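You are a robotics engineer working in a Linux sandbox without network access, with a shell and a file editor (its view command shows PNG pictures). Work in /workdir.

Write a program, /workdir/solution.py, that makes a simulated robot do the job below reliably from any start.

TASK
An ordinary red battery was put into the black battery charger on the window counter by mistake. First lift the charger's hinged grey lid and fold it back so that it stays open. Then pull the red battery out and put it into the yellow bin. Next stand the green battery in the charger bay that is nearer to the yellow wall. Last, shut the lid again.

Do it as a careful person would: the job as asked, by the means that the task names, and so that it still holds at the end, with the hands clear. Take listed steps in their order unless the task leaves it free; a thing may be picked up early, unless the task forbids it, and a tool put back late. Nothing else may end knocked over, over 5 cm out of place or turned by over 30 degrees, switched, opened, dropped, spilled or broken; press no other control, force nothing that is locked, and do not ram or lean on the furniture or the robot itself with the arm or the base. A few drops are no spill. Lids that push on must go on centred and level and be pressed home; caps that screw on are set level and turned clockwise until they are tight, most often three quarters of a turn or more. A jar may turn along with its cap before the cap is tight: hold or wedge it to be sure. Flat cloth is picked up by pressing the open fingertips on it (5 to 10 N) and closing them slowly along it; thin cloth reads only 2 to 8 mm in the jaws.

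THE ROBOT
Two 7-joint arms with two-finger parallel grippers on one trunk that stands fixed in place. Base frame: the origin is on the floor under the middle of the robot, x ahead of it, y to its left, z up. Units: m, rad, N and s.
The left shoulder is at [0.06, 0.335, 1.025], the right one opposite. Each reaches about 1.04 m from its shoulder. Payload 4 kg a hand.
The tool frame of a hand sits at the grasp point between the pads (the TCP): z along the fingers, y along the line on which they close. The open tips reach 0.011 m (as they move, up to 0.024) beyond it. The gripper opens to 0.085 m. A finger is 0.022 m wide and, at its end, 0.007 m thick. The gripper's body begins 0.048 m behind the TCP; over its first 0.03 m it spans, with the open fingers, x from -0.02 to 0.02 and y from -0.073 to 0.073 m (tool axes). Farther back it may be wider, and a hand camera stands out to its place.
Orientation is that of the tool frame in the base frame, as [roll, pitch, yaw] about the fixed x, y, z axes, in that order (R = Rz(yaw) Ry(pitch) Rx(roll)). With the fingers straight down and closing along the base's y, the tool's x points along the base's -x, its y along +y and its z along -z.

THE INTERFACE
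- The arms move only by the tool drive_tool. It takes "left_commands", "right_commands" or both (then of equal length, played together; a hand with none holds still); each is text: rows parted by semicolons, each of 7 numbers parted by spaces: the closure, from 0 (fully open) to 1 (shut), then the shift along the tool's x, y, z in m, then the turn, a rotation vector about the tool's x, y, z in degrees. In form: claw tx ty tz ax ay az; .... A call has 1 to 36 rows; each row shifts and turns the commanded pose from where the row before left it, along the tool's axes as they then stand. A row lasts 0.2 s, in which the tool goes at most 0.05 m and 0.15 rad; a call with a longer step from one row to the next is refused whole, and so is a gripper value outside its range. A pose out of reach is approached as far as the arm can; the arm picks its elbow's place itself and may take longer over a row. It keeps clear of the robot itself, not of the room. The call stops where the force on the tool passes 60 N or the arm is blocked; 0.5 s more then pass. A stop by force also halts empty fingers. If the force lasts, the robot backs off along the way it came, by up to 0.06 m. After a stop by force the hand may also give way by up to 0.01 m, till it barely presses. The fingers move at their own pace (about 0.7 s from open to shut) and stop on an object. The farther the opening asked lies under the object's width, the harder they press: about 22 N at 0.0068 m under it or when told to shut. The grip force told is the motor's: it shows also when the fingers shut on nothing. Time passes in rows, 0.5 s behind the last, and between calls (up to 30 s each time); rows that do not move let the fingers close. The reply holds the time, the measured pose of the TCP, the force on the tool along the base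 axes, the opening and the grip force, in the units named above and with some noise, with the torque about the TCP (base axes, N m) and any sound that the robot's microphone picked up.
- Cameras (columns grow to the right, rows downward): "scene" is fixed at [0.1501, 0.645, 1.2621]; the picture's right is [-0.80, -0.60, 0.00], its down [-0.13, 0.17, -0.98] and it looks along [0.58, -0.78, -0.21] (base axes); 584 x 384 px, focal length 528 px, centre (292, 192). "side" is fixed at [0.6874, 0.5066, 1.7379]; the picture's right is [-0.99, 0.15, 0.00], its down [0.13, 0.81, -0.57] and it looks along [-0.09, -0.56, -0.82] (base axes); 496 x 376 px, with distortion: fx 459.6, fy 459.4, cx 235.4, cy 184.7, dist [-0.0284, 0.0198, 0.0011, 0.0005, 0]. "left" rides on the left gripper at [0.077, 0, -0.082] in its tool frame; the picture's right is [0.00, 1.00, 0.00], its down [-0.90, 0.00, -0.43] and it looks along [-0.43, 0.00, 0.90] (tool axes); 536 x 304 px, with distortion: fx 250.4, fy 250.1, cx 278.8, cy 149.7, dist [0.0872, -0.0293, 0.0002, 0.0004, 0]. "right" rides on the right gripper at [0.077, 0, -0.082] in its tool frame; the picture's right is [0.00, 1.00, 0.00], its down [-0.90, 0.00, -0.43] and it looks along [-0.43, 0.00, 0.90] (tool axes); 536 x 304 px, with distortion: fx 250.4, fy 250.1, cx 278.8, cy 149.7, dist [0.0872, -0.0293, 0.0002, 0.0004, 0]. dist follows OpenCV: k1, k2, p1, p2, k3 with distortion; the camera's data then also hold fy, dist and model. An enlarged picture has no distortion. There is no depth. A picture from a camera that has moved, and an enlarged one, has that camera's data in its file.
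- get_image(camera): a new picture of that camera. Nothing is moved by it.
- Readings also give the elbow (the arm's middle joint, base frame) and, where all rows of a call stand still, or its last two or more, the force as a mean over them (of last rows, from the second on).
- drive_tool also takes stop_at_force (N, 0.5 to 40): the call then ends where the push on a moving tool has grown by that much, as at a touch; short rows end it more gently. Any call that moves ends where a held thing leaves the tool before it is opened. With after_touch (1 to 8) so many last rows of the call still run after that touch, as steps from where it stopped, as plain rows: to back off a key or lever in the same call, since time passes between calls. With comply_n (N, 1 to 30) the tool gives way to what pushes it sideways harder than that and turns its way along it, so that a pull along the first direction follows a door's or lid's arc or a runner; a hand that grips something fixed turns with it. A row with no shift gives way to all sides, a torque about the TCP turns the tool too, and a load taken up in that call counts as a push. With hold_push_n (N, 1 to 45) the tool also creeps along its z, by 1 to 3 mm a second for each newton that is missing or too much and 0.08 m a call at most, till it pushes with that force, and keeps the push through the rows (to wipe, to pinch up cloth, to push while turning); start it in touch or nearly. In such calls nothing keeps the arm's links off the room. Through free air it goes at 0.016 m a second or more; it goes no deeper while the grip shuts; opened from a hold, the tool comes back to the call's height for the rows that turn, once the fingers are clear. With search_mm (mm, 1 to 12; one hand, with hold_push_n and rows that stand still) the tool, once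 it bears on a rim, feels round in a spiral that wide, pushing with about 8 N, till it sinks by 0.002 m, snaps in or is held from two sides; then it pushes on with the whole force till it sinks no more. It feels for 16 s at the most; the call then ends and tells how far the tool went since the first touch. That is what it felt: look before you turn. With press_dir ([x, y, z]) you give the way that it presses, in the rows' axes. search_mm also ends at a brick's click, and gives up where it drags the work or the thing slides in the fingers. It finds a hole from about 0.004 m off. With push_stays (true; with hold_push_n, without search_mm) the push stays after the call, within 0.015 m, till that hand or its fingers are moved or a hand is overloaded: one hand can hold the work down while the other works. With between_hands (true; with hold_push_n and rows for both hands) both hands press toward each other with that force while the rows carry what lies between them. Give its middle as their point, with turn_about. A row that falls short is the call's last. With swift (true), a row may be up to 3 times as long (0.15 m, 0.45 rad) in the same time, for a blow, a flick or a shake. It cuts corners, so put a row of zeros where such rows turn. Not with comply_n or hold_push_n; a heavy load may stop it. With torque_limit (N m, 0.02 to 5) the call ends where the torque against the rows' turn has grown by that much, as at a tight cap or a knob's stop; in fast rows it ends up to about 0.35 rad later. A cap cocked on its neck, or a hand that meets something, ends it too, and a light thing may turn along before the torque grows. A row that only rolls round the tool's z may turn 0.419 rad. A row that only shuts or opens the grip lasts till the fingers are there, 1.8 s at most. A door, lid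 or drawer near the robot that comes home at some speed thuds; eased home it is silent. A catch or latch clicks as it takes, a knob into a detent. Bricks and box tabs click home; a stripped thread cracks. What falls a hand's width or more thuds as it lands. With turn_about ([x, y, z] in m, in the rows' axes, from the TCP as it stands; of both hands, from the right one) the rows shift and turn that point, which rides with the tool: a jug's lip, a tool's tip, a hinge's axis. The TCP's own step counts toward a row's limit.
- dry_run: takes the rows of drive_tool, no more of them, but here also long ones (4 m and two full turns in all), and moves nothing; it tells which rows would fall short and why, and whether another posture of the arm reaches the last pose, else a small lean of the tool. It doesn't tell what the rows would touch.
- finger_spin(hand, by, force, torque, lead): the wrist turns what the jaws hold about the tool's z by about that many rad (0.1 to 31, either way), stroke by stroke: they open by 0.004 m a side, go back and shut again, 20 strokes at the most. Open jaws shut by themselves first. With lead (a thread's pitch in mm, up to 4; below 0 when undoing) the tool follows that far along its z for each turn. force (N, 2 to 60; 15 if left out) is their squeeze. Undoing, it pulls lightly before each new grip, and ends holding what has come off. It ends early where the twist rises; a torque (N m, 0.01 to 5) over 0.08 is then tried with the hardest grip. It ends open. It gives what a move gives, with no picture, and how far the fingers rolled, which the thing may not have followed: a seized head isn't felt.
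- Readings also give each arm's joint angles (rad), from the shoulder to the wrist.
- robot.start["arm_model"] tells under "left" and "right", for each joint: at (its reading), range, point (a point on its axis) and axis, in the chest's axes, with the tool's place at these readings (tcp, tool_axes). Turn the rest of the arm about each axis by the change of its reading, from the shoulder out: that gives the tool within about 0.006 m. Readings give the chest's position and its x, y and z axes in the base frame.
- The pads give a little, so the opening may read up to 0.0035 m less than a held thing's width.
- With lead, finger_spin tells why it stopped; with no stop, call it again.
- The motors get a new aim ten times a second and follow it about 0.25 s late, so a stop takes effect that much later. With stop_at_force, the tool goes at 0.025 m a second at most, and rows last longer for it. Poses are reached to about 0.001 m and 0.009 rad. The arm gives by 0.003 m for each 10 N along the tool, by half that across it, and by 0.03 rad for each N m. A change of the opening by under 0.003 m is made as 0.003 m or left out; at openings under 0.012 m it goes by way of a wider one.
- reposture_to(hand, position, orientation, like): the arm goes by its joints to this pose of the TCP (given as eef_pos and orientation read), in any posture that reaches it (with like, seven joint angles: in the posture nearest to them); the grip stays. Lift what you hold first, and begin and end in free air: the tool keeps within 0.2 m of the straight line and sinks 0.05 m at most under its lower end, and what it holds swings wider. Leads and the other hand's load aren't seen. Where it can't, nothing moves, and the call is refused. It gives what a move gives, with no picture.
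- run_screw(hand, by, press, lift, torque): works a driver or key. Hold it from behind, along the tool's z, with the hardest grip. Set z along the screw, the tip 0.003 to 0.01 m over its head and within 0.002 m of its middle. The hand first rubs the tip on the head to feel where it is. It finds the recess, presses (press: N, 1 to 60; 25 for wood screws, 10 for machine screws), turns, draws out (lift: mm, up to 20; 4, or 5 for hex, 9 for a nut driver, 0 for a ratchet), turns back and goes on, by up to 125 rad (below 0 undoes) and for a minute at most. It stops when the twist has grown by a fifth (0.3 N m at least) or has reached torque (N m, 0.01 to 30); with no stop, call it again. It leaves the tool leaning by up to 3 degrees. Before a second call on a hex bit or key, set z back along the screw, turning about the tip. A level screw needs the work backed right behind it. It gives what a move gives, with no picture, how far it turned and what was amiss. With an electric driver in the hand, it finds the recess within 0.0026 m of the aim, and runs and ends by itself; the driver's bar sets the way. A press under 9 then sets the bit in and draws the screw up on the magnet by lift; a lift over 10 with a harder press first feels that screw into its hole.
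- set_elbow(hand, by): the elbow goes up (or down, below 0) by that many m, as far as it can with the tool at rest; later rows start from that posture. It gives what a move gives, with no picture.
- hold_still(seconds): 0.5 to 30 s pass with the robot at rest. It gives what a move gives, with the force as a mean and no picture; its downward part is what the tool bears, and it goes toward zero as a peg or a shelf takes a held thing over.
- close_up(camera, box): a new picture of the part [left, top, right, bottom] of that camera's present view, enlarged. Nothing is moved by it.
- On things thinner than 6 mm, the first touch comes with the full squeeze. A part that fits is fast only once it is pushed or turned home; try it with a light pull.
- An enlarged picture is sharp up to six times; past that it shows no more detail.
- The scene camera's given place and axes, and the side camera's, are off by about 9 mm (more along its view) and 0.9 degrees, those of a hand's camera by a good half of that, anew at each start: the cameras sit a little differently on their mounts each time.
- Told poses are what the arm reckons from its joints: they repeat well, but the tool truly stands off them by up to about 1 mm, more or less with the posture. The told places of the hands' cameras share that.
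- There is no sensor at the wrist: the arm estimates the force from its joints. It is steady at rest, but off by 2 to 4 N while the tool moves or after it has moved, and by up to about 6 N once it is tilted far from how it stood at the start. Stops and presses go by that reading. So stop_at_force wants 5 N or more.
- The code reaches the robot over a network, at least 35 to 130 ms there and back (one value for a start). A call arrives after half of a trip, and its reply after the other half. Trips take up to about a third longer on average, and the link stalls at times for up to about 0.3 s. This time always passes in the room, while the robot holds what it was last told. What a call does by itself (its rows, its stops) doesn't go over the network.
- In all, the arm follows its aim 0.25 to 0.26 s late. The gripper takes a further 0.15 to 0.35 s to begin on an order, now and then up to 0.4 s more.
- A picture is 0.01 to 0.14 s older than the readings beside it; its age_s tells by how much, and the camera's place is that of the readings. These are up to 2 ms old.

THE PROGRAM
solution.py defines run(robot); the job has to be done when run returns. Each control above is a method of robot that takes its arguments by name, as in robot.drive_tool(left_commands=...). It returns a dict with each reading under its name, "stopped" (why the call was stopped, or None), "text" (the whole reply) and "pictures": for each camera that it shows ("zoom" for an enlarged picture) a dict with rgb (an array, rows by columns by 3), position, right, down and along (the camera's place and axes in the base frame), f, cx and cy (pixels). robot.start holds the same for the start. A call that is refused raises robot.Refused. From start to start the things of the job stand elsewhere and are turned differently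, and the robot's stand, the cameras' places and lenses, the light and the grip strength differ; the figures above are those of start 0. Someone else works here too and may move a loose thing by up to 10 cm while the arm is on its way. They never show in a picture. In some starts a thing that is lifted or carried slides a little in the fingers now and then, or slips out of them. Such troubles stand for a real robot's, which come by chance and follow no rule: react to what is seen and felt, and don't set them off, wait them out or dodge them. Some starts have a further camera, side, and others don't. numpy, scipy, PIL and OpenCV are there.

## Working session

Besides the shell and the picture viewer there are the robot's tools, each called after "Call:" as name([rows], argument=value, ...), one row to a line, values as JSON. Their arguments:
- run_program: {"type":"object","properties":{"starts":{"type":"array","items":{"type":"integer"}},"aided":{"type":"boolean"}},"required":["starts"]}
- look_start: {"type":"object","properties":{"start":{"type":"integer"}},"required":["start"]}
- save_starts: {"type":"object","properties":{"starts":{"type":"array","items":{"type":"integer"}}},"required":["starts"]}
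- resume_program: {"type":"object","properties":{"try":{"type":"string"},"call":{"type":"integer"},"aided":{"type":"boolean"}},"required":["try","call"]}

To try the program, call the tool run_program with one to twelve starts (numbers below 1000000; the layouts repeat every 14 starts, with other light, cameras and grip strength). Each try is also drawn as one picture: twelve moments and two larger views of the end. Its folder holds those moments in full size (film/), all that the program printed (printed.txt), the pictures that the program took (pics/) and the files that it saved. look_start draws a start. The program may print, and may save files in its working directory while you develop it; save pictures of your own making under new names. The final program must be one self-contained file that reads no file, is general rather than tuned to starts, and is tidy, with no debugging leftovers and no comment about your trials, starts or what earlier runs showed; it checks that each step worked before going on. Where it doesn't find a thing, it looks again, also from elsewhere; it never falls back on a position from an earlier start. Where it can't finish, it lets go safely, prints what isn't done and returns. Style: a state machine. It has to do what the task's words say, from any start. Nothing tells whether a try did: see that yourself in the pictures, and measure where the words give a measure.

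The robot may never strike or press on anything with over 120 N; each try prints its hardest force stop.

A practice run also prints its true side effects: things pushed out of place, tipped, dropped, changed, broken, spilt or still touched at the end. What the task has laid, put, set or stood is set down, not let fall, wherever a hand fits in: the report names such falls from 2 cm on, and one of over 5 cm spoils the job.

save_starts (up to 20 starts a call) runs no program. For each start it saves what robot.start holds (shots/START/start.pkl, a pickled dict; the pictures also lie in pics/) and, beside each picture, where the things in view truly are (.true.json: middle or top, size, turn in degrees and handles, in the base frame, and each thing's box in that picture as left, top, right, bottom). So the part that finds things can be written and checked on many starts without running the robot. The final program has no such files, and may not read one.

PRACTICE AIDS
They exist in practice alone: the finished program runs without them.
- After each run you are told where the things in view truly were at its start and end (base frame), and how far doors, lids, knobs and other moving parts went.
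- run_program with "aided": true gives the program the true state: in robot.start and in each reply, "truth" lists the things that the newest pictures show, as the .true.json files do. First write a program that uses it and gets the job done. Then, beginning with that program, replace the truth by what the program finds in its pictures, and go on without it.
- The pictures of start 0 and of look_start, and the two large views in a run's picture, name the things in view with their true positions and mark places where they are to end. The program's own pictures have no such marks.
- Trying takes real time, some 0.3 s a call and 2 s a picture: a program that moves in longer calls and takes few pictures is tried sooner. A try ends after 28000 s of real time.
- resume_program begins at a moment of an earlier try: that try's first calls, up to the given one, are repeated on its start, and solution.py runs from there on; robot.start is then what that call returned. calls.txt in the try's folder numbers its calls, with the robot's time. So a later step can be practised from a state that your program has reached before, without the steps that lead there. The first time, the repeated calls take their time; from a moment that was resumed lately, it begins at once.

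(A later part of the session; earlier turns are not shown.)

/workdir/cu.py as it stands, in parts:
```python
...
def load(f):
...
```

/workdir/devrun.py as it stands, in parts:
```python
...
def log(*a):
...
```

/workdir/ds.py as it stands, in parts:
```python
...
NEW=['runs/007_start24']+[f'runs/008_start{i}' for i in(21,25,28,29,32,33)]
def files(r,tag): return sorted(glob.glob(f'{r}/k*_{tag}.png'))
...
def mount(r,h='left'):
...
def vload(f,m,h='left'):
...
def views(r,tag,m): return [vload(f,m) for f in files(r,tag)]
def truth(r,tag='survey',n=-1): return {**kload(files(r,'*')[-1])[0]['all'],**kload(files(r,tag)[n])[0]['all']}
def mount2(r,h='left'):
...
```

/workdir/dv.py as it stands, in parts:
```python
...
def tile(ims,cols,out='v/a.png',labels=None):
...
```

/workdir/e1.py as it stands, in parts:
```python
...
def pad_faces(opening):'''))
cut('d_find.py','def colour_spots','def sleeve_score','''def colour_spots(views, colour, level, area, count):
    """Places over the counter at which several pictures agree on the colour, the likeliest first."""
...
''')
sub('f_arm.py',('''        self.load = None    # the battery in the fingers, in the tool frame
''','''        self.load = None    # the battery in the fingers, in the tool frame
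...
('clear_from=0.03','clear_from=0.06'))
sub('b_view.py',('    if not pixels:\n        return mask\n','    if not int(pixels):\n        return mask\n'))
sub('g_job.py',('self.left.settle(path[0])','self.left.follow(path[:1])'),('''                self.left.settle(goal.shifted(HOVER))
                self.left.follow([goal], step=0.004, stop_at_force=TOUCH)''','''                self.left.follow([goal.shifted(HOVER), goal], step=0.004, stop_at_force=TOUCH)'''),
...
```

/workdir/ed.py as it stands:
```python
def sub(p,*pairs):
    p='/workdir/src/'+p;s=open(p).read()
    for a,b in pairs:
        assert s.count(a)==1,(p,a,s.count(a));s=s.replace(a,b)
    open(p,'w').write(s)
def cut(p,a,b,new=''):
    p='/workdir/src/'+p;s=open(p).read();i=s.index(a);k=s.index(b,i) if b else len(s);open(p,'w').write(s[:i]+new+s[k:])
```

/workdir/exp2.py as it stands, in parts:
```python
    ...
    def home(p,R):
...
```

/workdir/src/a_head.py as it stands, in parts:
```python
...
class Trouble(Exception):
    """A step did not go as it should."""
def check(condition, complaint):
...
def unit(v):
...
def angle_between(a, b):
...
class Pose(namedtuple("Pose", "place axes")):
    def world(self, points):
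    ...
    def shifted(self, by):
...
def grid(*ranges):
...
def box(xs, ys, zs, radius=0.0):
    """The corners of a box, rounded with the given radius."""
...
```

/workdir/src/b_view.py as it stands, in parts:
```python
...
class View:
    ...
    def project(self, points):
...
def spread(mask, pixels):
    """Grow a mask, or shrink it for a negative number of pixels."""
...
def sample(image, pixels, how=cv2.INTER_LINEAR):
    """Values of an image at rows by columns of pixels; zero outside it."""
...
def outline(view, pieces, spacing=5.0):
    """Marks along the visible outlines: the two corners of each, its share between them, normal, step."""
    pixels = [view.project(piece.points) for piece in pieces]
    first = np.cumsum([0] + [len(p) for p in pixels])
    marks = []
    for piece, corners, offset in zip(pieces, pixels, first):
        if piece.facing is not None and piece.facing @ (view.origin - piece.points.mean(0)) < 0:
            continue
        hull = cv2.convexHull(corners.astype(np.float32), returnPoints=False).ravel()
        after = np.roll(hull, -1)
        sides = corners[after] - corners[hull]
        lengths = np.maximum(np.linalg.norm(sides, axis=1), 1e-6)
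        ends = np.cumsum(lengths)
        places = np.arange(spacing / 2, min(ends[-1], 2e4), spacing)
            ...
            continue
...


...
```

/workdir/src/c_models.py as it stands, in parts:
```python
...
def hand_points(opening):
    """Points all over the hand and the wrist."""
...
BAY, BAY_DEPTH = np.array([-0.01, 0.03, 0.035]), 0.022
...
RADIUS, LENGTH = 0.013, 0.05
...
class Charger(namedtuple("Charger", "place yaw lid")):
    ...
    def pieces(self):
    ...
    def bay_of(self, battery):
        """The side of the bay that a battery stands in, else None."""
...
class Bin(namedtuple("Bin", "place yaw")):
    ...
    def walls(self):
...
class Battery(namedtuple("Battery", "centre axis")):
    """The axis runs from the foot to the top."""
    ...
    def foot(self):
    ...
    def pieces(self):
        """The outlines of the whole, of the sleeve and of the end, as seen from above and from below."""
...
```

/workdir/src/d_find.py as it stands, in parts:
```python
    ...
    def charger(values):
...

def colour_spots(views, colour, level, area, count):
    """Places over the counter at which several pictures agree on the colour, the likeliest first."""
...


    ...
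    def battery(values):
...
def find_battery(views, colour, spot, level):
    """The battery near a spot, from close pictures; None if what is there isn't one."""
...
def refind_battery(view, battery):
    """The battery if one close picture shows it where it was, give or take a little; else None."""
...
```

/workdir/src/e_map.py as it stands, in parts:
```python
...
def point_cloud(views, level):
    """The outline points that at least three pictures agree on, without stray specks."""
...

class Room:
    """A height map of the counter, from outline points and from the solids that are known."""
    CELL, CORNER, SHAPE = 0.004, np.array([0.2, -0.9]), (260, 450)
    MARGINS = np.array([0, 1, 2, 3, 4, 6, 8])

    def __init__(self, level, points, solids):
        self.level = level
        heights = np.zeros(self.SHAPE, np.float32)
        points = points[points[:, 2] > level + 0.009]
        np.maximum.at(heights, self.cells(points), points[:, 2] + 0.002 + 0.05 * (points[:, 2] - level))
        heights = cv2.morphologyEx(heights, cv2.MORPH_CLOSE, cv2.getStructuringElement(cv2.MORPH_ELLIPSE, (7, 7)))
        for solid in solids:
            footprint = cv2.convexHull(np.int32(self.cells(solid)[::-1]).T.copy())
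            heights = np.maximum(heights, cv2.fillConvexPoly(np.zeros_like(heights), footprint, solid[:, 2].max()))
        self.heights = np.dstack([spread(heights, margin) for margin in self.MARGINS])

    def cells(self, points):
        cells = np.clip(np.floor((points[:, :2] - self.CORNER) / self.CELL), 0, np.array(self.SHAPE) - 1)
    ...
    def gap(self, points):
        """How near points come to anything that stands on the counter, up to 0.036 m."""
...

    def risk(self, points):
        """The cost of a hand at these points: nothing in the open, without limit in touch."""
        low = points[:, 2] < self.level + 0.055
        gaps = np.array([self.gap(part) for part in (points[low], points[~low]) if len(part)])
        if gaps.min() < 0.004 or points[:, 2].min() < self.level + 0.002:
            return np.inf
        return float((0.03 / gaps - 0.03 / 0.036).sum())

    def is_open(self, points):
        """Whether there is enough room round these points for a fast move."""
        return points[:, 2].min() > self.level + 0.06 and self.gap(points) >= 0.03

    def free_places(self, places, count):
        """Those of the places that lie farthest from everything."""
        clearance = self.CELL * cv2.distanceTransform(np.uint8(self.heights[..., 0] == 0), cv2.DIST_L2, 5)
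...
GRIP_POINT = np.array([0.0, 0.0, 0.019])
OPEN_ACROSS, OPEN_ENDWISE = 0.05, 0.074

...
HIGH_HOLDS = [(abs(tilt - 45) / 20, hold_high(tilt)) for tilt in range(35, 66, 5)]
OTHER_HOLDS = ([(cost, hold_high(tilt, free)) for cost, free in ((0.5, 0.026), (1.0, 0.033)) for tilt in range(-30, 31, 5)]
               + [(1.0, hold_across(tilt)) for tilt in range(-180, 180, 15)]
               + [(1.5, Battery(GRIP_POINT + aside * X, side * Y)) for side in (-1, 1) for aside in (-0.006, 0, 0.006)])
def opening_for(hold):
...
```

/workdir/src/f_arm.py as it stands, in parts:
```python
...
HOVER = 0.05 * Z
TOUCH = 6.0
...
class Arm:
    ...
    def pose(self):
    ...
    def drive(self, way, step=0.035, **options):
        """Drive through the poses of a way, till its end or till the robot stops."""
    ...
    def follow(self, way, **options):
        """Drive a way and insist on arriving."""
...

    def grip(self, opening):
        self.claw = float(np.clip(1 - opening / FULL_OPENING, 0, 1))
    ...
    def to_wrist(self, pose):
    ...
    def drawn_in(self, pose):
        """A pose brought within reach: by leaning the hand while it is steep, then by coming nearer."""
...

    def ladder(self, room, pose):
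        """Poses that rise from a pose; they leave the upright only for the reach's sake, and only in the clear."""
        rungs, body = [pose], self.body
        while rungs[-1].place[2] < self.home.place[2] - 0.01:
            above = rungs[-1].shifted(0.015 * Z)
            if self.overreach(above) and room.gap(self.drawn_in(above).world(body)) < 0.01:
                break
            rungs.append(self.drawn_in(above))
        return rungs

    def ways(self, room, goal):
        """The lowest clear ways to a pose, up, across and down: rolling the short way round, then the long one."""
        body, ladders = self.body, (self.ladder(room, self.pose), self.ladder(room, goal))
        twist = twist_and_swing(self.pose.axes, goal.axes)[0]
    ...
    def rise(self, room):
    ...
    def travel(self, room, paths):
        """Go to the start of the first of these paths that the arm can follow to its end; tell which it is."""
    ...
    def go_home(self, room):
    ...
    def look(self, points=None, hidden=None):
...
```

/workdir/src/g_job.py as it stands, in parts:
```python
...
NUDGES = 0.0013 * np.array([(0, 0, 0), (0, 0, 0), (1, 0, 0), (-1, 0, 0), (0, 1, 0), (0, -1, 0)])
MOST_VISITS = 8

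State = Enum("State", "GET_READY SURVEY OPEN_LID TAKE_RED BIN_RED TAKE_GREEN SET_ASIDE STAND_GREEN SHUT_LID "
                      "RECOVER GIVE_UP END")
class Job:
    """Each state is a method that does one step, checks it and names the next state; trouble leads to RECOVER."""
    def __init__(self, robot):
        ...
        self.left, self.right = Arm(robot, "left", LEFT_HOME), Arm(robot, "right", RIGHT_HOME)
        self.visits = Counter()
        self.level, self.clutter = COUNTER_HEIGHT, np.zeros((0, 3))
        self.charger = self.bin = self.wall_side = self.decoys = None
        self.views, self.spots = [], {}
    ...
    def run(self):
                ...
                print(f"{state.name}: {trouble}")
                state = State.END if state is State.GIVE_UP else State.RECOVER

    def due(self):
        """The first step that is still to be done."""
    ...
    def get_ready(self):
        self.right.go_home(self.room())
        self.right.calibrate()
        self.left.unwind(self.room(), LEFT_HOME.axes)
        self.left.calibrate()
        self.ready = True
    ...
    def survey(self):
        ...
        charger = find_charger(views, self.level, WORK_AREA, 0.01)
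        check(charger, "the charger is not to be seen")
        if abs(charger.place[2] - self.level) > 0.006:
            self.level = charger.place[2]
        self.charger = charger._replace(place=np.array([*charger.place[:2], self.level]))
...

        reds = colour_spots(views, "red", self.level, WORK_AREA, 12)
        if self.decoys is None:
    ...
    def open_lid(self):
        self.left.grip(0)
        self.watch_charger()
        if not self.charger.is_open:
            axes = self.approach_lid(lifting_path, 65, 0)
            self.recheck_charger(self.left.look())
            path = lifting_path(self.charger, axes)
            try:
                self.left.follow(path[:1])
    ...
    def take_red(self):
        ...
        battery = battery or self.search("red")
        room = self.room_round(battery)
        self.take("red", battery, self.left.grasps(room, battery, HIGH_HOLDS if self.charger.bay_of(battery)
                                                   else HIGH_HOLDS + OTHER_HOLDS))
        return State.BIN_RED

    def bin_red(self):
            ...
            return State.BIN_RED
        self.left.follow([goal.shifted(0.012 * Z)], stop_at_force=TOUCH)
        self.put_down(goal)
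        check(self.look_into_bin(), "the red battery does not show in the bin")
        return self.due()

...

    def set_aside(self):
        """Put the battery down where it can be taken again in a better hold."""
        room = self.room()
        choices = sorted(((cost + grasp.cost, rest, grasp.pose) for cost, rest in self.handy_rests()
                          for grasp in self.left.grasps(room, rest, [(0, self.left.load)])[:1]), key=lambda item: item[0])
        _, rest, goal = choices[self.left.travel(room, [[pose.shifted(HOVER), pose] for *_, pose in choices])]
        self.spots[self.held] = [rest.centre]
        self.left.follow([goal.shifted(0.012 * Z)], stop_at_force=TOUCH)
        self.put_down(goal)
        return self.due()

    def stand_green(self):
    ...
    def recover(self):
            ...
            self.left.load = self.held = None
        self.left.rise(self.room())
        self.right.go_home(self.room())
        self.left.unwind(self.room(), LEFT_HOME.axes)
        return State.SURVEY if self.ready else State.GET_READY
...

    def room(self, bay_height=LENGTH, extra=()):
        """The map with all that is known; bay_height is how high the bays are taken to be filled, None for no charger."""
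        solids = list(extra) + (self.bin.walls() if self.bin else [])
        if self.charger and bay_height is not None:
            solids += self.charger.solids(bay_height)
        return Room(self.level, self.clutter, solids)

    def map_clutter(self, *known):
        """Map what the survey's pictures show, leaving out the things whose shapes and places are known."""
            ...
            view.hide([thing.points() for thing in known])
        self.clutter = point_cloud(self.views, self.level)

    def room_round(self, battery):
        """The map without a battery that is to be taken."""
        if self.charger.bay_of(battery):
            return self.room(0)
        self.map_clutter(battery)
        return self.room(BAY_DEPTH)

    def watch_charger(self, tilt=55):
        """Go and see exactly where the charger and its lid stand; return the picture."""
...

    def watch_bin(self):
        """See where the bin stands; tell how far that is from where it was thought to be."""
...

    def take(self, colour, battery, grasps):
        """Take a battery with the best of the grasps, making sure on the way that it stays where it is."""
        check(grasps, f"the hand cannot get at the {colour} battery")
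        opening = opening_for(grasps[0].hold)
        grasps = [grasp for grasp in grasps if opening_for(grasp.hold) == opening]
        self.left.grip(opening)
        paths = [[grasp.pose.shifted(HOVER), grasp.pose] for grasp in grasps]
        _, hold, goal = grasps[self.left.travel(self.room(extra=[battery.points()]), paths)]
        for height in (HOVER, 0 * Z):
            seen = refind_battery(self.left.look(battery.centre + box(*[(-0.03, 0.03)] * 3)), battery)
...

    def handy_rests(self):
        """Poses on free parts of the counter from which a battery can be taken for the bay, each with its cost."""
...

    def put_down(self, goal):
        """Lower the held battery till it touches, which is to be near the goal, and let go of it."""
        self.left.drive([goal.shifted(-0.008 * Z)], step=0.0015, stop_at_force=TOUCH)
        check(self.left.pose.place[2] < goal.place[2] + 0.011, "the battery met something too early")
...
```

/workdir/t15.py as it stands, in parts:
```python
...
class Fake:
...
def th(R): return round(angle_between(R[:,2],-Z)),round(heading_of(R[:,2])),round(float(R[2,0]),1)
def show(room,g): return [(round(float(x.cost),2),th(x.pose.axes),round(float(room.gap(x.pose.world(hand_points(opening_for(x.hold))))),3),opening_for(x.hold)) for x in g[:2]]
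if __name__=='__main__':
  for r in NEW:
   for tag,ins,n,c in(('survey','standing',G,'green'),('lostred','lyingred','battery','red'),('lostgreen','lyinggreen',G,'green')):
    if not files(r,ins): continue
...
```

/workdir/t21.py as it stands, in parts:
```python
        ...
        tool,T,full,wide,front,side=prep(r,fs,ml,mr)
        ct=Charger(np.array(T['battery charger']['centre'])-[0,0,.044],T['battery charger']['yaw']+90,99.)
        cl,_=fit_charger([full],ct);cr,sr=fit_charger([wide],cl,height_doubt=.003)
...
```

View /workdir/v/a.png

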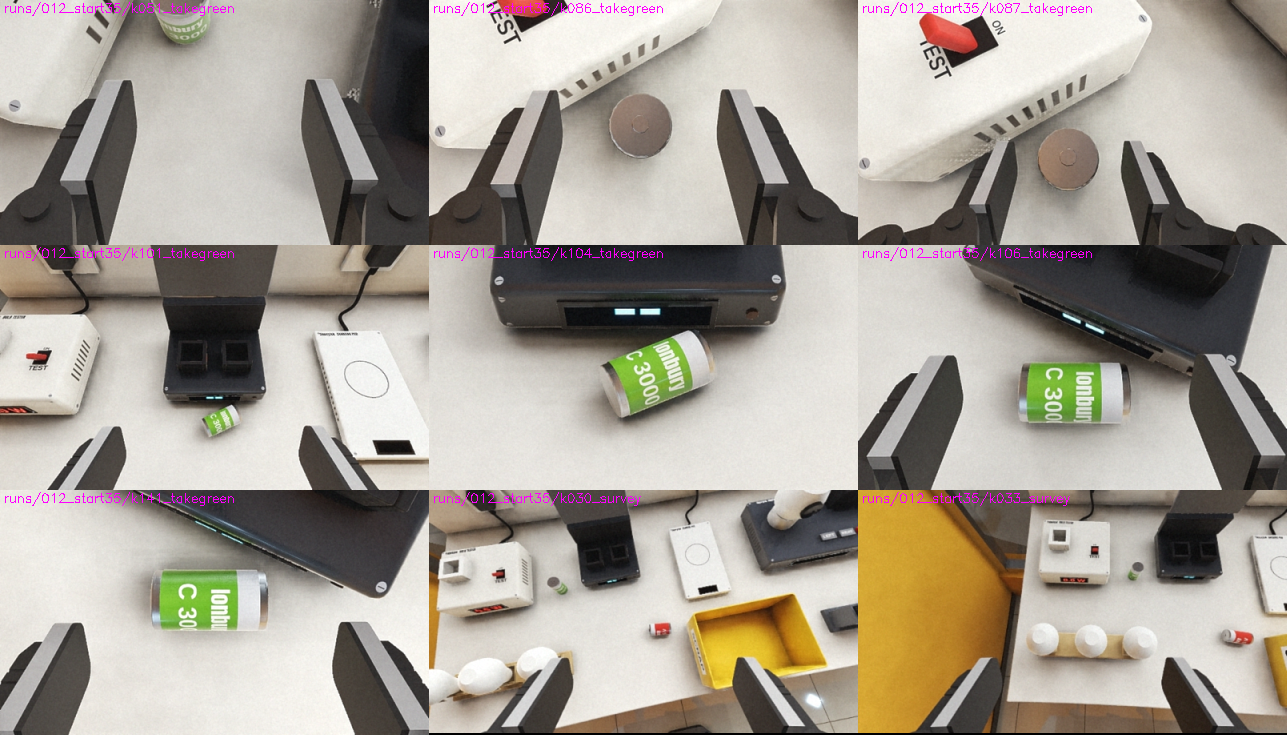

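```bash
cd /workdir && cat > e2.py <<'EOF'
from ed import *
sub('b_view.py',('piece.facing @ (view.origin - piece.points.mean(0)) < 0','piece.facing @ (view.origin - pieces[0].points.mean(0)) < 0'))
sub('e_map.py',('OPEN_ACROSS, OPEN_ENDWISE = 0.05, 0.074','OPEN_ACROSS, OPEN_ENDWISE = 0.038, 0.062'),
('''    """A height map of the counter, from outline points and from the solids that are known."""''','''    """A height map of the counter, from outline points and from the solids that are known.

    The points are rough, and shadows pass for low things; slack takes that much off all that they show.
    """'''),
('def __init__(self, level, points, solids):','def __init__(self, level, points, solids, slack=0.0):'),
('''        points = points[points[:, 2] > level + 0.009]
''','''        points = points - slack * Z
        points = points[points[:, 2] > level + 0.009]
'''),
('''        for solid in solids:
''','''        heights = spread(heights, -round(slack / self.CELL))
        for solid in solids:
'''))
cut('f_arm.py','    def ladder','    def ways','''    def ladder(self, room, pose):
        """Poses that rise from a pose: straight up, or slanting back where that gives more room or reach."""
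        rungs, body = [pose], self.body
        back = -0.01 * unit(self.to_wrist(pose) * [1, 1, 0])
        while rungs[-1].place[2] < self.home.place[2] - 0.01:
            above = [self.drawn_in(rungs[-1].shifted(0.015 * Z + slant)) for slant in (0, back)]
            gaps = [room.gap(rung.world(body)) for rung in above]
            if max(gaps) < min(room.gap(rungs[-1].world(body)), 0.01):
                break
            rungs.append(above[int(gaps[1] > gaps[0])])
        return rungs

''')
sub('f_arm.py',('''    def grip(self, opening):''','''    def creep(self, goal):
        """Go to a pose, ready to stop at a touch; the force reading is rough, so only a second stop counts."""
        self.drive([goal], step=0.004, stop_at_force=TOUCH)
        if self.reading["stopped"]:
            self.follow([goal], step=0.004, stop_at_force=TOUCH)

    def grip(self, opening):'''))
sub('g_job.py',('MOST_VISITS = 8','SLACKS = (0.0, 0.004, 0.008, 0.012)\nMOST_VISITS = 12'),
('''        self.visits = Counter()
''','''        self.visits, self.failed = Counter(), None
'''),
('''                state = State.END if state is State.GIVE_UP else State.RECOVER
''','''                self.failed, state = state, State.END if state is State.GIVE_UP else State.RECOVER
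'''),
('''        room = self.room_round(battery)
        self.take("red", battery, self.left.grasps(room, battery, HIGH_HOLDS if self.charger.bay_of(battery)
                                                   else HIGH_HOLDS + OTHER_HOLDS))
        return State.BIN_RED
''','''        holds = HIGH_HOLDS if self.charger.bay_of(battery) else HIGH_HOLDS + OTHER_HOLDS
        for room in self.rooms_round(battery):
            grasps = self.left.grasps(room, battery, holds)
            if grasps:
                self.take("red", battery, grasps, room)
                return State.BIN_RED
        raise Trouble("the hand cannot get at the red battery")
'''),
('''        self.left.follow([goal.shifted(0.012 * Z)], stop_at_force=TOUCH)
        self.put_down(goal)
        check(self.look''','''        self.put_down(goal)
        check(self.look'''),
('''        self.spots[self.held] = [rest.centre]
        self.left.follow([goal.shifted(0.012 * Z)], stop_at_force=TOUCH)
        self.put_down(goal)
        return self.due()
''','''        self.put_down(goal)
        return State.SURVEY
'''),
('''        choices = sorted(((cost + grasp.cost, rest, grasp.pose) for''','''        choices = sorted(((cost + grasp.cost, grasp.pose) for'''),
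('''        _, rest, goal = choices[self.left.travel(room, [[pose.shifted(HOVER), pose] for *_, pose in choices])]''','''        _, goal = choices[self.left.travel(room, [[pose.shifted(HOVER), pose] for _, pose in choices])]'''),
('''        self.left.drive([goal.shifted(-0.008 * Z)], step=0.0015''','''        self.left.creep(goal.shifted(0.012 * Z))
        self.left.drive([goal.shifted(-0.008 * Z)], step=0.0015'''),
('''        self.left.rise(self.room())
        self.right.go_home(self.room())
        self.left.unwind''','''        self.right.go_home(self.room())
        if self.held and self.failed is not State.SET_ASIDE:
            return State.SET_ASIDE
        self.left.unwind'''),
('''    def room(self, bay_height=LENGTH, extra=()):''','''    def room(self, bay_height=LENGTH, slack=0.0):'''),
('''        solids = list(extra) + (self.bin.walls() if self.bin else [])''','''        solids = self.bin.walls() if self.bin else []'''),
('Room(self.level, self.clutter, solids)','Room(self.level, self.clutter, solids, slack)'),
)
cut('g_job.py','''        room = self.room_round(battery)
        grasps = self.left.grasps(room, battery, HIGH_HOLDS)''','    def set_aside','''        for room in self.rooms_round(battery):
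            grasps = self.left.grasps(room, battery, HIGH_HOLDS)
            if grasps:
                self.take("green", battery, grasps, room)
                return State.STAND_GREEN
            rests = self.handy_rests()
            grasps = (grasp for grasp in self.left.grasps(room, battery, OTHER_HOLDS)
                      if any(self.left.grasps(room, rest, [(0, grasp.hold)]) for _, rest in rests))
            grasps = list(itertools.islice(grasps, 4))
            if grasps:
                self.take("green", battery, grasps, room)
                return State.SET_ASIDE
        raise Trouble("the hand cannot get at the green battery")

''')
cut('g_job.py','    def room_round','    def watch_charger','''    def rooms_round(self, battery):
        """Maps without a battery that is to be taken, the most cautious first."""
        seated = self.charger.bay_of(battery)
        if not seated:
            self.map_clutter(battery)
        return (self.room(0 if seated else BAY_DEPTH, slack) for slack in SLACKS)

''')
cut('g_job.py','    def take(self','        self.left.grip(0)\n        if abs(','''    def take(self, colour, battery, grasps, room):
        """Take a battery with the best of the grasps, making sure on the way that it stays where it is."""
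        opening = opening_for(grasps[0].hold)
        grasps = [grasp for grasp in grasps if opening_for(grasp.hold) == opening]
        self.left.grip(opening)
        _, hold, goal = grasps[self.left.travel(room, [[grasp.pose.shifted(HOVER), grasp.pose] for grasp in grasps])]
        seen = self.recheck_battery(colour, battery)
        goal = goal.shifted((seen.centre - battery.centre) * [1, 1, 0])
        self.left.follow([goal.shifted(HOVER)])
        self.left.creep(goal)
        self.recheck_battery(colour, seen)
''')
sub('g_job.py',('''    def watch_bin(self):''','''    def recheck_battery(self, colour, battery):
        found = refind_battery(self.left.look(battery.centre + box(*[(-0.03, 0.03)] * 3)), battery)
        check(found, f"the {colour} battery is not where it was")
        return found

    def watch_bin(self):'''))
EOF
python3 e2.py; grep -n "rise" src/*.py; cat > t27.py <<'EOF'
from ds import *
from t15 import Fake,th,G
def job(r,nsurvey=-1):
    fs=files(r,'survey');fs=[fs[i:i+12] for i in range(0,len(fs),12)][nsurvey];m=mount2(r)
    j=Job(Fake);j.views=[vload(f,m) for f in fs];n=len(files(r,'survey'))//12
    c,b,_=pickle.load(open(f'{r}/map{(nsurvey%n)+1}.pkl','rb'));j.charger=Charger(*c);j.bin=Bin(*b);j.wall_side=1
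    j.map_clutter(j.charger,j.bin);j.left.reading=dict(Fake.start);j.charger=j.charger._replace(lid=100.);return j
def plot(room,pts,centre,half=.2,sc=6):
    h=room.heights[...,0];im=cv2.applyColorMap(np.uint8(np.clip((h-.88)/.2,0,1)*255),cv2.COLORMAP_TURBO);im[h==0]=255
    im=cv2.resize(im,None,fx=sc,fy=sc,interpolation=cv2.INTER_NEAREST)
    for P,col in pts:
        for x,y in (P[:,:2]-room.CORNER)/room.CELL*sc: cv2.circle(im,(int(y),int(x)),1,col,-1)
    a,b=((centre[:2]-half-room.CORNER)/room.CELL*sc).astype(int),((centre[:2]+half-room.CORNER)/room.CELL*sc).astype(int)
    return im[a[0]:b[0],a[1]:b[1]][::-1,::-1]
def report(j,b,ims=None):
    for k,room in enumerate(j.rooms_round(b)):
        g=j.left.grasps(room,b,HIGH_HOLDS);o=j.left.grasps(room,b,OTHER_HOLDS);a=sorted(g+o,key=lambda x:x.cost)
        print('  slack',k,len(g),len(o),[(round(float(x.cost),1),th(x.pose.axes),opening_for(x.hold)) for x in a[:2]],end='')
        if ims is not None and(k==0 or a): ims.append(plot(room,[(b.points(),(0,160,0))]+[(x.pose.world(hand_points(opening_for(x.hold))),(255,0,255)) for x in a[:1]],b.centre,.14))
        if a:
            j.left.reading=dict(Fake.start,left_opening=opening_for(a[0].hold));w=list(j.left.ways(room,a[0].pose.shifted(HOVER)));print(' ways',len(w));break
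        print()
if __name__=='__main__':
    ims=[]
    report(job('runs/012_start39'),Battery(np.array([.994,.271,.893]),Y),ims)
    report(job('runs/012_start35'),Battery(np.array([.7577,.1601,.893]),np.array([.43,-.9,0])),ims)
    report(job('runs/012_start35',2),Battery(np.array([0.8414, 0.3303, 0.905]),Z),ims)
    tile(ims,3)
EOF
python3 t27.py; grep "battery red (" runs/012_start39/log.txt | tail -2
```

```text
src/f_arm.py:126:        """Poses that rise from a pose: straight up, or slanting back where that gives more room or reach."""
src/f_arm.py:149:    def rise(self, room):
src/f_arm.py:154:        self.rise(room)
src/f_arm.py:155:        check(self.pose.place[2] > self.home.place[2] - 0.06, f"the {self.side} hand cannot rise")
  slack 0 0 0 []
  slack 1 0 0 []
  slack 2 0 0 []
  slack 3 0 4 [(9.9, (50, 0, 0.8), 0.062), (10.1, (60, 0, 0.9), 0.062)] ways 2
  slack 0 0 25 [(3.8, (50, 26, 0.8), 0.062), (3.8, (40, 26, 0.6), 0.062)] ways 2
  slack 0 3 0 [(9.0, (50, 60, 0.8), 0.038), (9.2, (55, 60, 0.8), 0.038)] ways 2
   battery red (array([0.9957, 0.2713, 0.893 ]), array([ 0.04,  1.  , -0.  ])) (array([1.7, 0.3, 0. ]), 90)
   battery red (array([0.9953, 0.2712, 0.893 ]), array([ 0.04,  1.  , -0.  ])) (array([1.3, 0.2, 0. ]), 90)
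```

View /workdir/v/a.png

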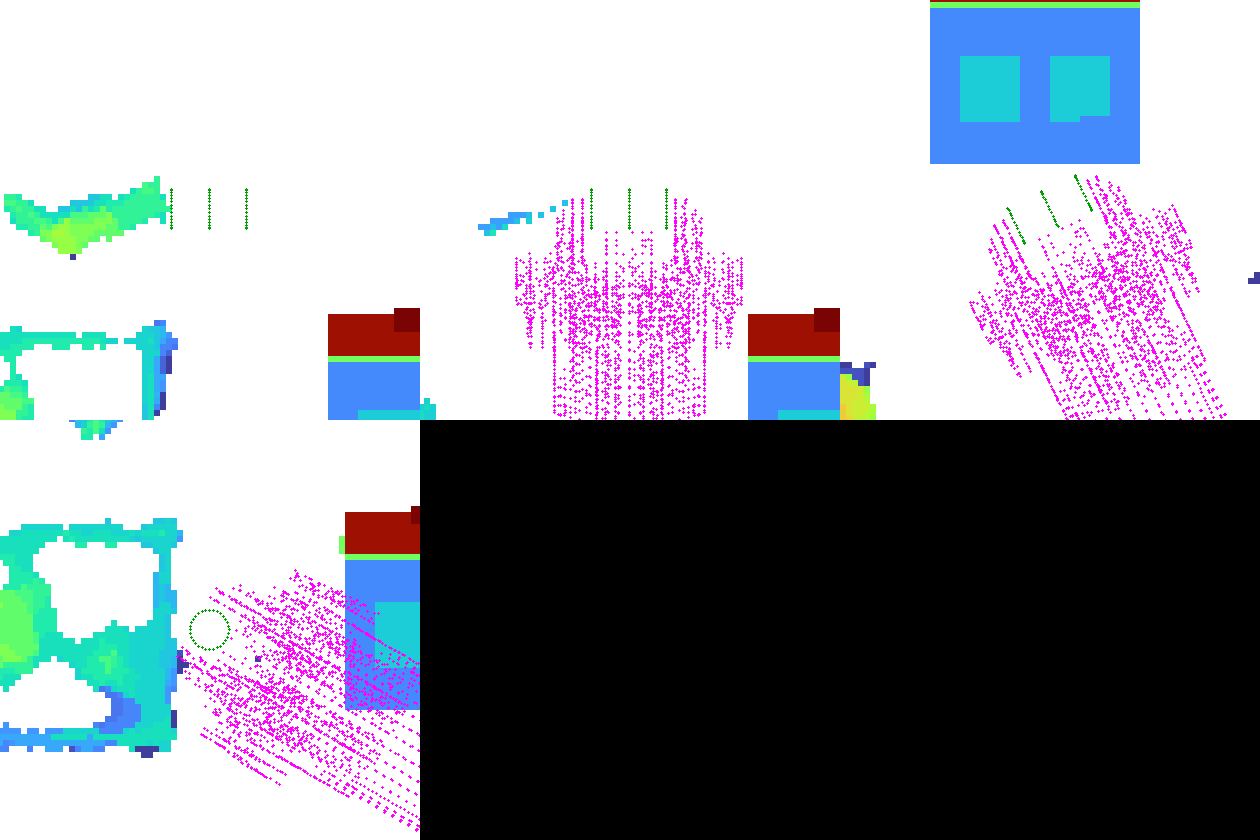

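```bash
cd /workdir && cat > t28.py <<'EOF'
from ds import *
def back_wall(views, level, start):
    xs, ys = np.arange(start, start + 0.25, 0.002), np.arange(-0.3, 0.45, 0.01)
    plane = grid(xs, ys, [level]).reshape(len(xs), len(ys), 3)
    light = np.array([sample(np.log(view.rgb.mean(2) + 20) * view.free, view.project(plane), cv2.INTER_NEAREST) for view in views])
    light[light==0]=np.nan
    dip = np.minimum(light[:, :-8], light[:, 8:]) - light[:, 4:-4]
    prof=np.nanmedian(dip.transpose(1,0,2).reshape(len(xs)-8,-1),1)
    return xs[4:-4],prof,light
ims=[]
for r in NEW+sorted(glob.glob('runs/012_*')):
    m=mount(r) if r in NEW else mount2(r);vs=[vload(f,m) for f in files(r,'survey')[:12]];T=vs[0].d['all']
    for v in vs: T={**T,**v.d['all']}
    cx=T['battery charger']['centre'][0];xs,p,l=back_wall(vs,.88,cx+.06);k=np.nanargmax(p)
    print(r[-2:],cx,round(xs[k]-cx,3),round(p[k],2),round(np.nanmax(np.where(abs(xs-xs[k])>.02,p,0)),2),T['battery charger plug']['centre'][0]-cx)
    if len(ims)<6: ims.append(cv2.resize(np.uint8(np.clip(np.exp(np.nan_to_num(np.nanmean(l,0)))-20,0,255))[::-1,::-1,None].repeat(3,2),None,fx=5,fy=2))
tile(ims,3)
EOF
python3 -W ignore t28.py
```

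```text
Traceback (most recent call last):
  File "/workdir/t28.py", line 14, in <module>
    cx=T['battery charger']['centre'][0];xs,p,l=back_wall(vs,.88,cx+.06);k=np.nanargmax(p)
       ~^^^^^^^^^^^^^^^^^^^
KeyError: 'battery charger'
```

```bash
cd /workdir && ls -d runs/012_* && sed -i 's#sorted(glob.glob(.runs/012_\*.))#sorted(glob.glob("runs/012_start*"))#; s#^    for v in vs: T={\*\*T,\*\*v.d\[.all.\]}#    T={**kload(files(r,"*")[-1])[0]["all"],**T}#' t28.py && python3 -W ignore t28.py
```

```text
runs/012_start25
runs/012_start34
runs/012_start35
runs/012_start36
runs/012_start37
runs/012_start38
runs/012_start39
runs/012_start40
24 0.898 0.158 0.02 0.0 0.14800000000000002
21 0.848 0.16 0.09 0.0 0.14800000000000002
25 0.848 0.16 0.08 0.0 0.14800000000000002
28 0.898 0.166 0.02 0.0 0.14800000000000002
29 0.848 0.158 0.09 0.0 0.14800000000000002
32 0.848 0.16 0.14 0.0 0.14800000000000002
33 0.848 0.16 0.15 0.0 0.14800000000000002
25 0.848 0.158 0.07 0.0 0.14800000000000002
34 0.848 0.164 0.1 0.0 0.14800000000000002
35 0.848 0.158 0.13 0.0 0.14800000000000002
36 0.848 0.156 0.14 0.0 0.14800000000000002
37 0.848 0.156 0.15 0.0 0.14800000000000002
38 0.898 0.168 0.09 0.0 0.14800000000000002
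39 0.848 0.162 0.14 0.0 0.14800000000000002
40 0.848 0.156 0.12 0.0 0.14800000000000002
```

View /workdir/v/a.png

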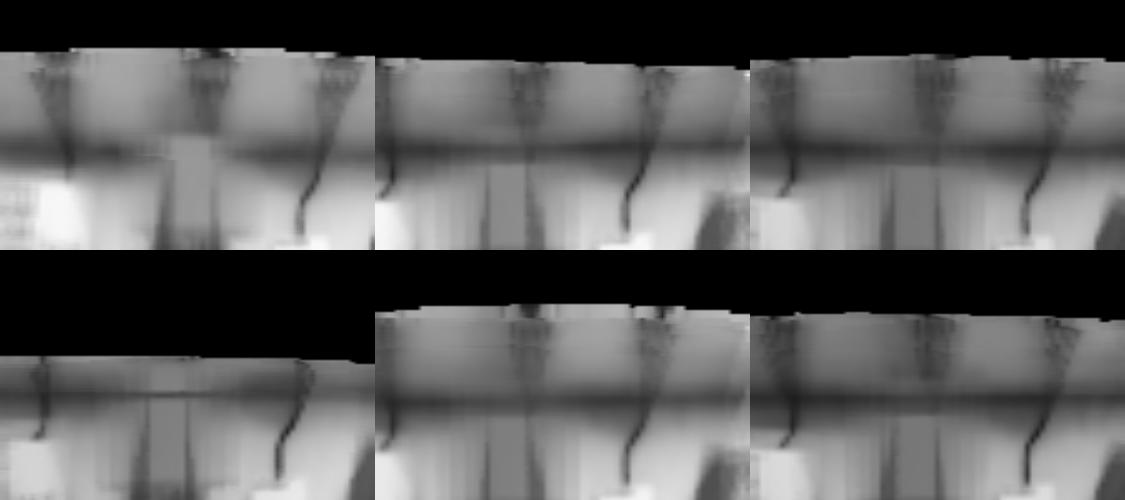

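```bash
cd /workdir && cat > e3.py <<'EOF'
from ed import *
sub('d_find.py',('def colour_spots','''def find_back_wall(views, charger):
    """How far ahead the wall behind the charger stands; a line of shadow runs along its foot."""
    xs, ys = charger.place[0] + np.arange(0.06, 0.3, 0.002), np.arange(-0.3, 0.45, 0.01)
    plane = grid(xs, ys, [charger.place[2]]).reshape(len(xs), len(ys), 3)
    light = np.hstack([sample(np.log(view.rgb.mean(2) + 20) * view.free, view.project(plane), cv2.INTER_NEAREST)
                       for view in views])
    line, sides = light[8:-8], np.minimum(light[:-16], light[16:])
    return xs[8 + (np.clip(sides - line, -0.3, 0.3) * (sides * line > 0)).sum(1).argmax()]


def colour_spots'''))
cut('e_map.py','class Room:','    def cells','''class Room:
    """A height map of the counter, from rough outline points and from solids that are known exactly."""
    CELL, CORNER, SHAPE = 0.004, np.array([0.2, -0.9]), (260, 450)
    MARGINS = np.array([0, 1, 2, 3, 4, 6, 8])
    GRAZING = 25.0      # the least cost of a hand that may touch something

    def __init__(self, level, points, solids):
        self.level = level
        rough, self.solid = np.zeros((2, *self.SHAPE), np.float32)
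        points = points[points[:, 2] > level + 0.009]
        np.maximum.at(rough, self.cells(points), points[:, 2] + 0.002 + 0.05 * (points[:, 2] - level))
        rough = cv2.morphologyEx(rough, cv2.MORPH_CLOSE, cv2.getStructuringElement(cv2.MORPH_ELLIPSE, (7, 7)))
        for solid in sorted(solids, key=lambda solid: solid[:, 2].max()):
            cv2.fillConvexPoly(self.solid, cv2.convexHull(np.int32(self.cells(solid)[::-1]).T.copy()), solid[:, 2].max())
        self.heights = np.dstack([spread(np.maximum(rough, self.solid), margin) for margin in self.MARGINS])

''')
cut('e_map.py','    def risk','    def is_open','''    def risk(self, points):
        """The cost of a hand at these points: nothing in the open, without limit in touch.

        Shadows and cords pass for things in the rough map, so a little overlap with that is a last resort.
        """
        cells, heights = self.cells(points), points[:, 2]
        overlap = np.clip(self.heights[(*cells, 0)] + 0.004 - heights, 0, 0.04).sum()
        if overlap > 2 or (heights < np.maximum(self.solid[cells] + 0.004, self.level + 0.002)).any():
            return np.inf
        low = heights < self.level + 0.055
        gaps = np.array([max(self.gap(part), 0.004) for part in (points[low], points[~low]) if len(part)])
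        return float((0.03 / gaps - 0.03 / 0.036).sum() + (self.GRAZING + 30 * overlap) * (overlap > 0))

''')
sub('g_job.py',('SLACKS = (0.0, 0.004, 0.008, 0.012)\n',''),
('''        holds = HIGH_HOLDS if self.charger.bay_of(battery) else HIGH_HOLDS + OTHER_HOLDS
        for room in self.rooms_round(battery):
            grasps = self.left.grasps(room, battery, holds)
            if grasps:
                self.take("red", battery, grasps, room)
                return State.BIN_RED
        raise Trouble("the hand cannot get at the red battery")
''','''        holds = HIGH_HOLDS if self.charger.bay_of(battery) else HIGH_HOLDS + OTHER_HOLDS
        self.take("red", battery, self.left.grasps(self.room_round(battery), battery, holds))
        return State.BIN_RED
'''),
('bay_height=LENGTH, slack=0.0','bay_height=LENGTH, extra=()'),
('solids = self.bin.walls() if self.bin else []','solids = list(extra) + (self.bin.walls() if self.bin else [])'),
('solids, slack)','solids)'),
('''def take(self, colour, battery, grasps, room):
        """Take a battery with the best of the grasps, making sure on the way that it stays where it is."""
''','''def take(self, colour, battery, grasps):
        """Take a battery with the best of the grasps, making sure on the way that it stays where it is."""
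        check(grasps, f"the hand cannot get at the {colour} battery")
'''),
('''        _, hold, goal = grasps[self.left.travel(room, [[grasp.pose.shifted(HOVER), grasp.pose] for grasp in grasps])]
''','''        paths = [[grasp.pose.shifted(HOVER), grasp.pose] for grasp in grasps]
        _, hold, goal = grasps[self.left.travel(self.room(extra=[battery.points()]), paths)]
'''),
('''        self.clutter = point_cloud(self.views, self.level)
''','''        wall = grid(self.back_wall + np.arange(0, 0.1, 0.01), np.arange(-0.9, 0.9, 0.01), [self.level + 0.5])
        self.clutter = np.vstack([point_cloud(self.views, self.level), wall])
'''),
('self.wall_side = self.decoys = None','self.wall_side = self.back_wall = self.decoys = None'),
('''        reds = colour_spots''','''        self.back_wall = find_back_wall(views, self.charger)

        reds = colour_spots'''),
('''is not to be seen")

        self.back_wall''','''is not to be seen")
        self.back_wall'''),
('''        self.watch_charger()
        seat = self.charger.seat(self.wall_side)
        grasps = self.left.grasps(self.room(0), seat, [(0, self.left.load)], -10)
        if not grasps or not self.charger.is_open:
            return State.SET_ASIDE
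''','''        if not self.seatings(self.left.load):
            return State.SET_ASIDE
        self.watch_charger()
        check(self.charger.is_open, "the lid is not open")
        seat, grasps = self.charger.seat(self.wall_side), self.seatings(self.left.load)
'''),
('''    def handy_rests(self):''','''    def seatings(self, hold):
        """The safe grasps that have a battery in this hold while it stands in its bay, the best first."""
        grasps = self.left.grasps(self.room(0), self.charger.seat(self.wall_side), [(0, hold)], -10)
        return [grasp for grasp in grasps if 25 < angle_between(grasp.pose.axes[:, 2], -Z) < 70]

    def handy_rests(self):'''),
)
cut('g_job.py','        for room in self.rooms_round(battery):','    def set_aside','''        room, rests = self.room_round(battery), self.handy_rests()
        holds = HIGH_HOLDS + [(cost + DETOUR, hold) for cost, hold in OTHER_HOLDS]
        grasps = (grasp for grasp in self.left.grasps(room, battery, holds)
                  if self.seatings(grasp.hold) or self.settings(room, rests, grasp.hold))
        self.take("green", battery, list(itertools.islice(grasps, 4)))
        return State.STAND_GREEN

''')
cut('g_job.py','''        choices = sorted(((cost + grasp.cost, grasp.pose)''','        self.put_down(goal)\n        return State.SURVEY','''        poses = self.settings(room, self.handy_rests(), self.left.load)
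        goal = poses[self.left.travel(room, [[pose.shifted(HOVER), pose] for pose in poses])]
''')
sub('g_job.py',('''    def put_down(self, goal):''','''    def settings(self, room, rests, hold):
        """The safe tool poses that bring a battery in this hold to one of the rests, the best first."""
        choices = [(cost + grasp.cost, grasp.pose) for cost, rest in rests
                   for grasp in self.left.grasps(room, rest, [(0, hold)])[:1]]
        return [pose for cost, pose in sorted(choices, key=lambda choice: choice[0]) if cost < room.GRAZING]

    def put_down(self, goal):'''),('MOST_VISITS = 12','DETOUR = 10.0       # the cost of a hold that means setting the battery aside and taking it again\nMOST_VISITS = 12'))
cut('g_job.py','    def rooms_round','    def watch_charger','''    def room_round(self, battery):
        """The map without a battery that is to be taken."""
        if self.charger.bay_of(battery):
            return self.room(0)
        self.map_clutter(battery)
        return self.room(BAY_DEPTH)

''')
EOF
python3 e3.py && python3 - <<'EOF'
import re
s=open('/workdir/t27.py').read()
s=s.replace("j.wall_side=1\n","j.wall_side=1;j.back_wall=find_back_wall(j.views,j.charger)\n")
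i=s.index('def report');k=s.index("if __name__")
s=s[:i]+'''def report(j,b,ims=None):
    room=j.room_round(b);t=time.time()
    g=j.left.grasps(room,b,HIGH_HOLDS);o=j.left.grasps(room,b,OTHER_HOLDS);a=sorted(g+o,key=lambda x:x.cost)
    print(' wall',round(j.back_wall-j.charger.place[0],3),len(g),len(o),[(round(float(x.cost),1),th(x.pose.axes),opening_for(x.hold)) for x in g[:1]+o[:2]],round(time.time()-t,1),end='')
    if ims is not None: ims.append(plot(room,[(b.points(),(0,160,0))]+[(x.pose.world(hand_points(opening_for(x.hold))),(255,0,255)) for x in a[:1]],b.centre,.14))
    if a:
        j.left.reading=dict(Fake.start,left_opening=opening_for(a[0].hold));w=list(j.left.ways(room,a[0].pose.shifted(HOVER)));print(' ways',len(w),end='')
    print()
'''+s[k:]
open('/workdir/t27.py','w').write(s)
EOF
python3 t27.py && cat > t29.py <<'EOF'
from t27 import *
import t15
for r in NEW:
   for tag,ins,n,c in(('survey','standing',G,'green'),('lostred','lyingred','battery','red'),('lostgreen','lyinggreen',G,'green')):
    if not files(r,ins): continue
    j=t15.job(r,tag);T=truth(r,ins);j.back_wall=find_back_wall(j.views,j.charger)
    b=Battery(np.array(j.T[G]['centre']),Z) if tag=='survey' else find_battery(views(r,ins,mount(r))[1::2],c,np.array(T[n]['centre']),.88)
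    print(r[-2:],tag[:5],b.centre.round(2),b.axis.round(1),end='');report(j,b)
EOF
python3 t29.py
```

```text
 wall 0.162 0 6 [(78.7, (50, 0, -0.8), 0.062), (79.9, (50, 0, 0.8), 0.062)] 0.1 ways 1
 wall 0.16 0 25 [(3.8, (50, 26, 0.8), 0.062), (3.8, (40, 26, 0.6), 0.062)] 0.1 ways 2
 wall 0.16 75 117 [(9.0, (50, 60, 0.8), 0.038), (36.4, (45, 60, 0.7), 0.038), (39.7, (45, 50, 0.7), 0.038)] 0.1 ways 2
24 surve [0.74 0.22 0.9 ] [0. 0. 1.] wall 0.158 12 391 [(59.4, (35, -90, 0.6), 0.038), (2.8, (5, 0, 0.1), 0.038), (3.3, (5, -10, 0.1), 0.038)] 0.2 ways 2
24 lostr [0.73 0.12 0.89] [ 1.  -0.1 -0. ] wall 0.154 0 20 [(3.0, (18, 26, 0.3), 0.038), (5.3, (18, 26, -0.3), 0.038)] 0.1 ways 2
24 lostg [0.79 0.14 0.9 ] [0. 0. 1.] wall 0.156 89 194 [(1.3, (35, 0, 0.6), 0.038), (1.2, (20, 0, 0.3), 0.038), (1.2, (20, 10, 0.3), 0.038)] 0.1 ways 2
21 surve [0.8 0.3 0.9] [0. 0. 1.] wall 0.162 96 248 [(1.3, (45, 20, 0.7), 0.038), (1.9, (30, 30, 0.5), 0.038), (2.2, (30, 20, 0.5), 0.038)] 0.2 ways 2
21 lostr [0.73 0.16 0.89] [-0.7 -0.8  0. ] wall 0.162 4 40 [(3.2, (30, 49, -0.5), 0.038), (3.0, (45, 49, 0.7), 0.038), (3.1, (30, 49, 0.5), 0.038)] 0.1 ways 2
21 lostg [0.77 0.13 0.89] [0.4 0.9 0. ] wall 0.162 0 9 [(8.4, (40, -22, 0.6), 0.062), (8.7, (60, -22, 0.9), 0.062)] 0.0 ways 2
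25 surve [0.77 0.27 0.9 ] [0. 0. 1.] wall 0.16 94 324 [(1.7, (45, 60, 0.7), 0.038), (2.2, (30, 60, 0.5), 0.038), (2.3, (25, 60, 0.4), 0.038)] 0.2 ways 2
25 lostr [0.84 0.15 0.94] [-0. -0. -1.] wall 0.16 0 0 [] 0.0
25 lostg [0.83 0.23 0.9 ] [0. 0. 1.] wall 0.16 77 146 [(2.1, (40, -30, 0.6), 0.038), (2.1, (25, -30, 0.4), 0.038), (2.1, (30, -30, 0.5), 0.038)] 0.1 ways 2
28 surve [0.83 0.22 0.9 ] [0. 0. 1.] wall 0.166 67 119 [(2.5, (35, -60, 0.6), 0.038), (2.5, (30, -50, 0.5), 0.038), (2.5, (30, -50, 0.5), 0.038)] 0.1 ways 2
28 lostr [0.76 0.1  0.89] [-1.   0.1 -0. ] wall 0.166 0 4 [(9.0, (18, -42, 0.3), 0.038), (10.0, (15, -9, 0.3), 0.038)] 0.1 ways 2
28 lostg [0.77 0.17 0.89] [-0.8  0.6 -0. ] wall 0.168 0 14 [(3.5, (18, -70, 0.3), 0.038), (3.6, (15, -37, 0.3), 0.038)] 0.1 ways 2
29 surve [0.68 0.18 0.9 ] [0. 0. 1.] wall 0.158 88 764 [(1.6, (45, 0, 0.7), 0.038), (1.4, (15, -40, 0.3), 0.038), (1.4, (30, -30, 0.5), 0.038)] 0.4 ways 2
29 lostr [0.91 0.04 0.89] [-1.   0.2  0. ] wall 0.158 0 0 [] 0.0
29 lostg [0.7  0.13 0.89] [-1.  -0.3 -0. ] wall 0.158 0 38 [(2.3, (10, -75, 0.0), 0.038), (2.6, (20, -75, 0.3), 0.062)] 0.1 ways 2
32 surve [0.65 0.13 0.9 ] [0. 0. 1.] wall 0.162 116 855 [(0.8, (45, -10, 0.7), 0.038), (1.3, (20, -40, 0.3), 0.038), (1.3, (10, -50, 0.2), 0.038)] 0.4 ways 2
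32 lostr [0.71 0.13 0.89] [-0.8  0.6 -0. ] wall 0.16 4 42 [(51.0, (25, -39, -0.4), 0.038), (3.8, (10, 51, 0.2), 0.062), (4.3, (10, 51, -0.2), 0.062)] 0.1 ways 2
32 lostg [ 0.74 -0.03  0.89] [ 1.  0. -0.] wall 0.162 0 14 [(4.7, (40, -90, 0.6), 0.062), (4.8, (40, -90, 0.6), 0.062)] 0.0 ways 2
33 surve [0.58 0.21 0.9 ] [0. 0. 1.] wall 0.162 150 1135 [(0.6, (45, -10, 0.7), 0.038), (1.4, (30, -10, 0.5), 0.038), (1.5, (25, -10, 0.4), 0.038)] 0.5 ways 2
33 lostr [0.69 0.16 0.89] [-1.   0.2  0. ] wall 0.162 6 76 [(8.3, (25, -14, -0.4), 0.038), (3.0, (40, 76, 0.6), 0.062), (3.0, (30, 76, 0.5), 0.062)] 0.1 ways 2
33 lostg [ 0.68 -0.01  0.89] [0.2 1.  0. ] wall 0.162 6 8 [(35.3, (25, -101, -0.4), 0.038), (35.1, (30, -101, 0.5), 0.038), (35.2, (18, -68, 0.3), 0.038)] 0.1 ways 2
```

```bash
cd /workdir && cat > t30.py <<'EOF'
from t27 import *
import t15
ims=[]
for r,tag,ins,n,c in(('runs/008_start29','lostred','lyingred','battery','red'),('runs/008_start33','lostgreen','lyinggreen',G,'green')):
    j=t15.job(r,tag);T=truth(r,ins);j.back_wall=find_back_wall(j.views,j.charger)
    b=find_battery(views(r,ins,mount(r))[1::2],c,np.array(T[n]['centre']),.88);print(b,j.charger,j.bin)
    report(j,b,ims);ims+=[cv2.imread(files(r,ins)[2]),]
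tile(ims,2)
EOF
python3 t30.py
```

```text
Battery(centre=array([0.9075, 0.0417, 0.893 ]), axis=array([-0.9702,  0.2423,  0.    ])) Charger(place=array([0.848, 0.17 , 0.88 ]), yaw=0, lid=100.0) Bin(place=array([ 0.579, -0.016,  0.88 ]), yaw=196.0)
 wall 0.158 0 0 [] 0.1
Battery(centre=array([ 0.6764, -0.0076,  0.893 ]), axis=array([0.1963, 0.9805, 0.    ])) Charger(place=array([0.848, 0.17 , 0.88 ]), yaw=0, lid=100.0) Bin(place=array([ 0.579, -0.128,  0.88 ]), yaw=70.0)
 wall 0.162 6 8 [(35.3, (25, -101, -0.4), 0.038), (35.1, (30, -101, 0.5), 0.038), (35.2, (18, -68, 0.3), 0.038)] 0.1 ways 2
```

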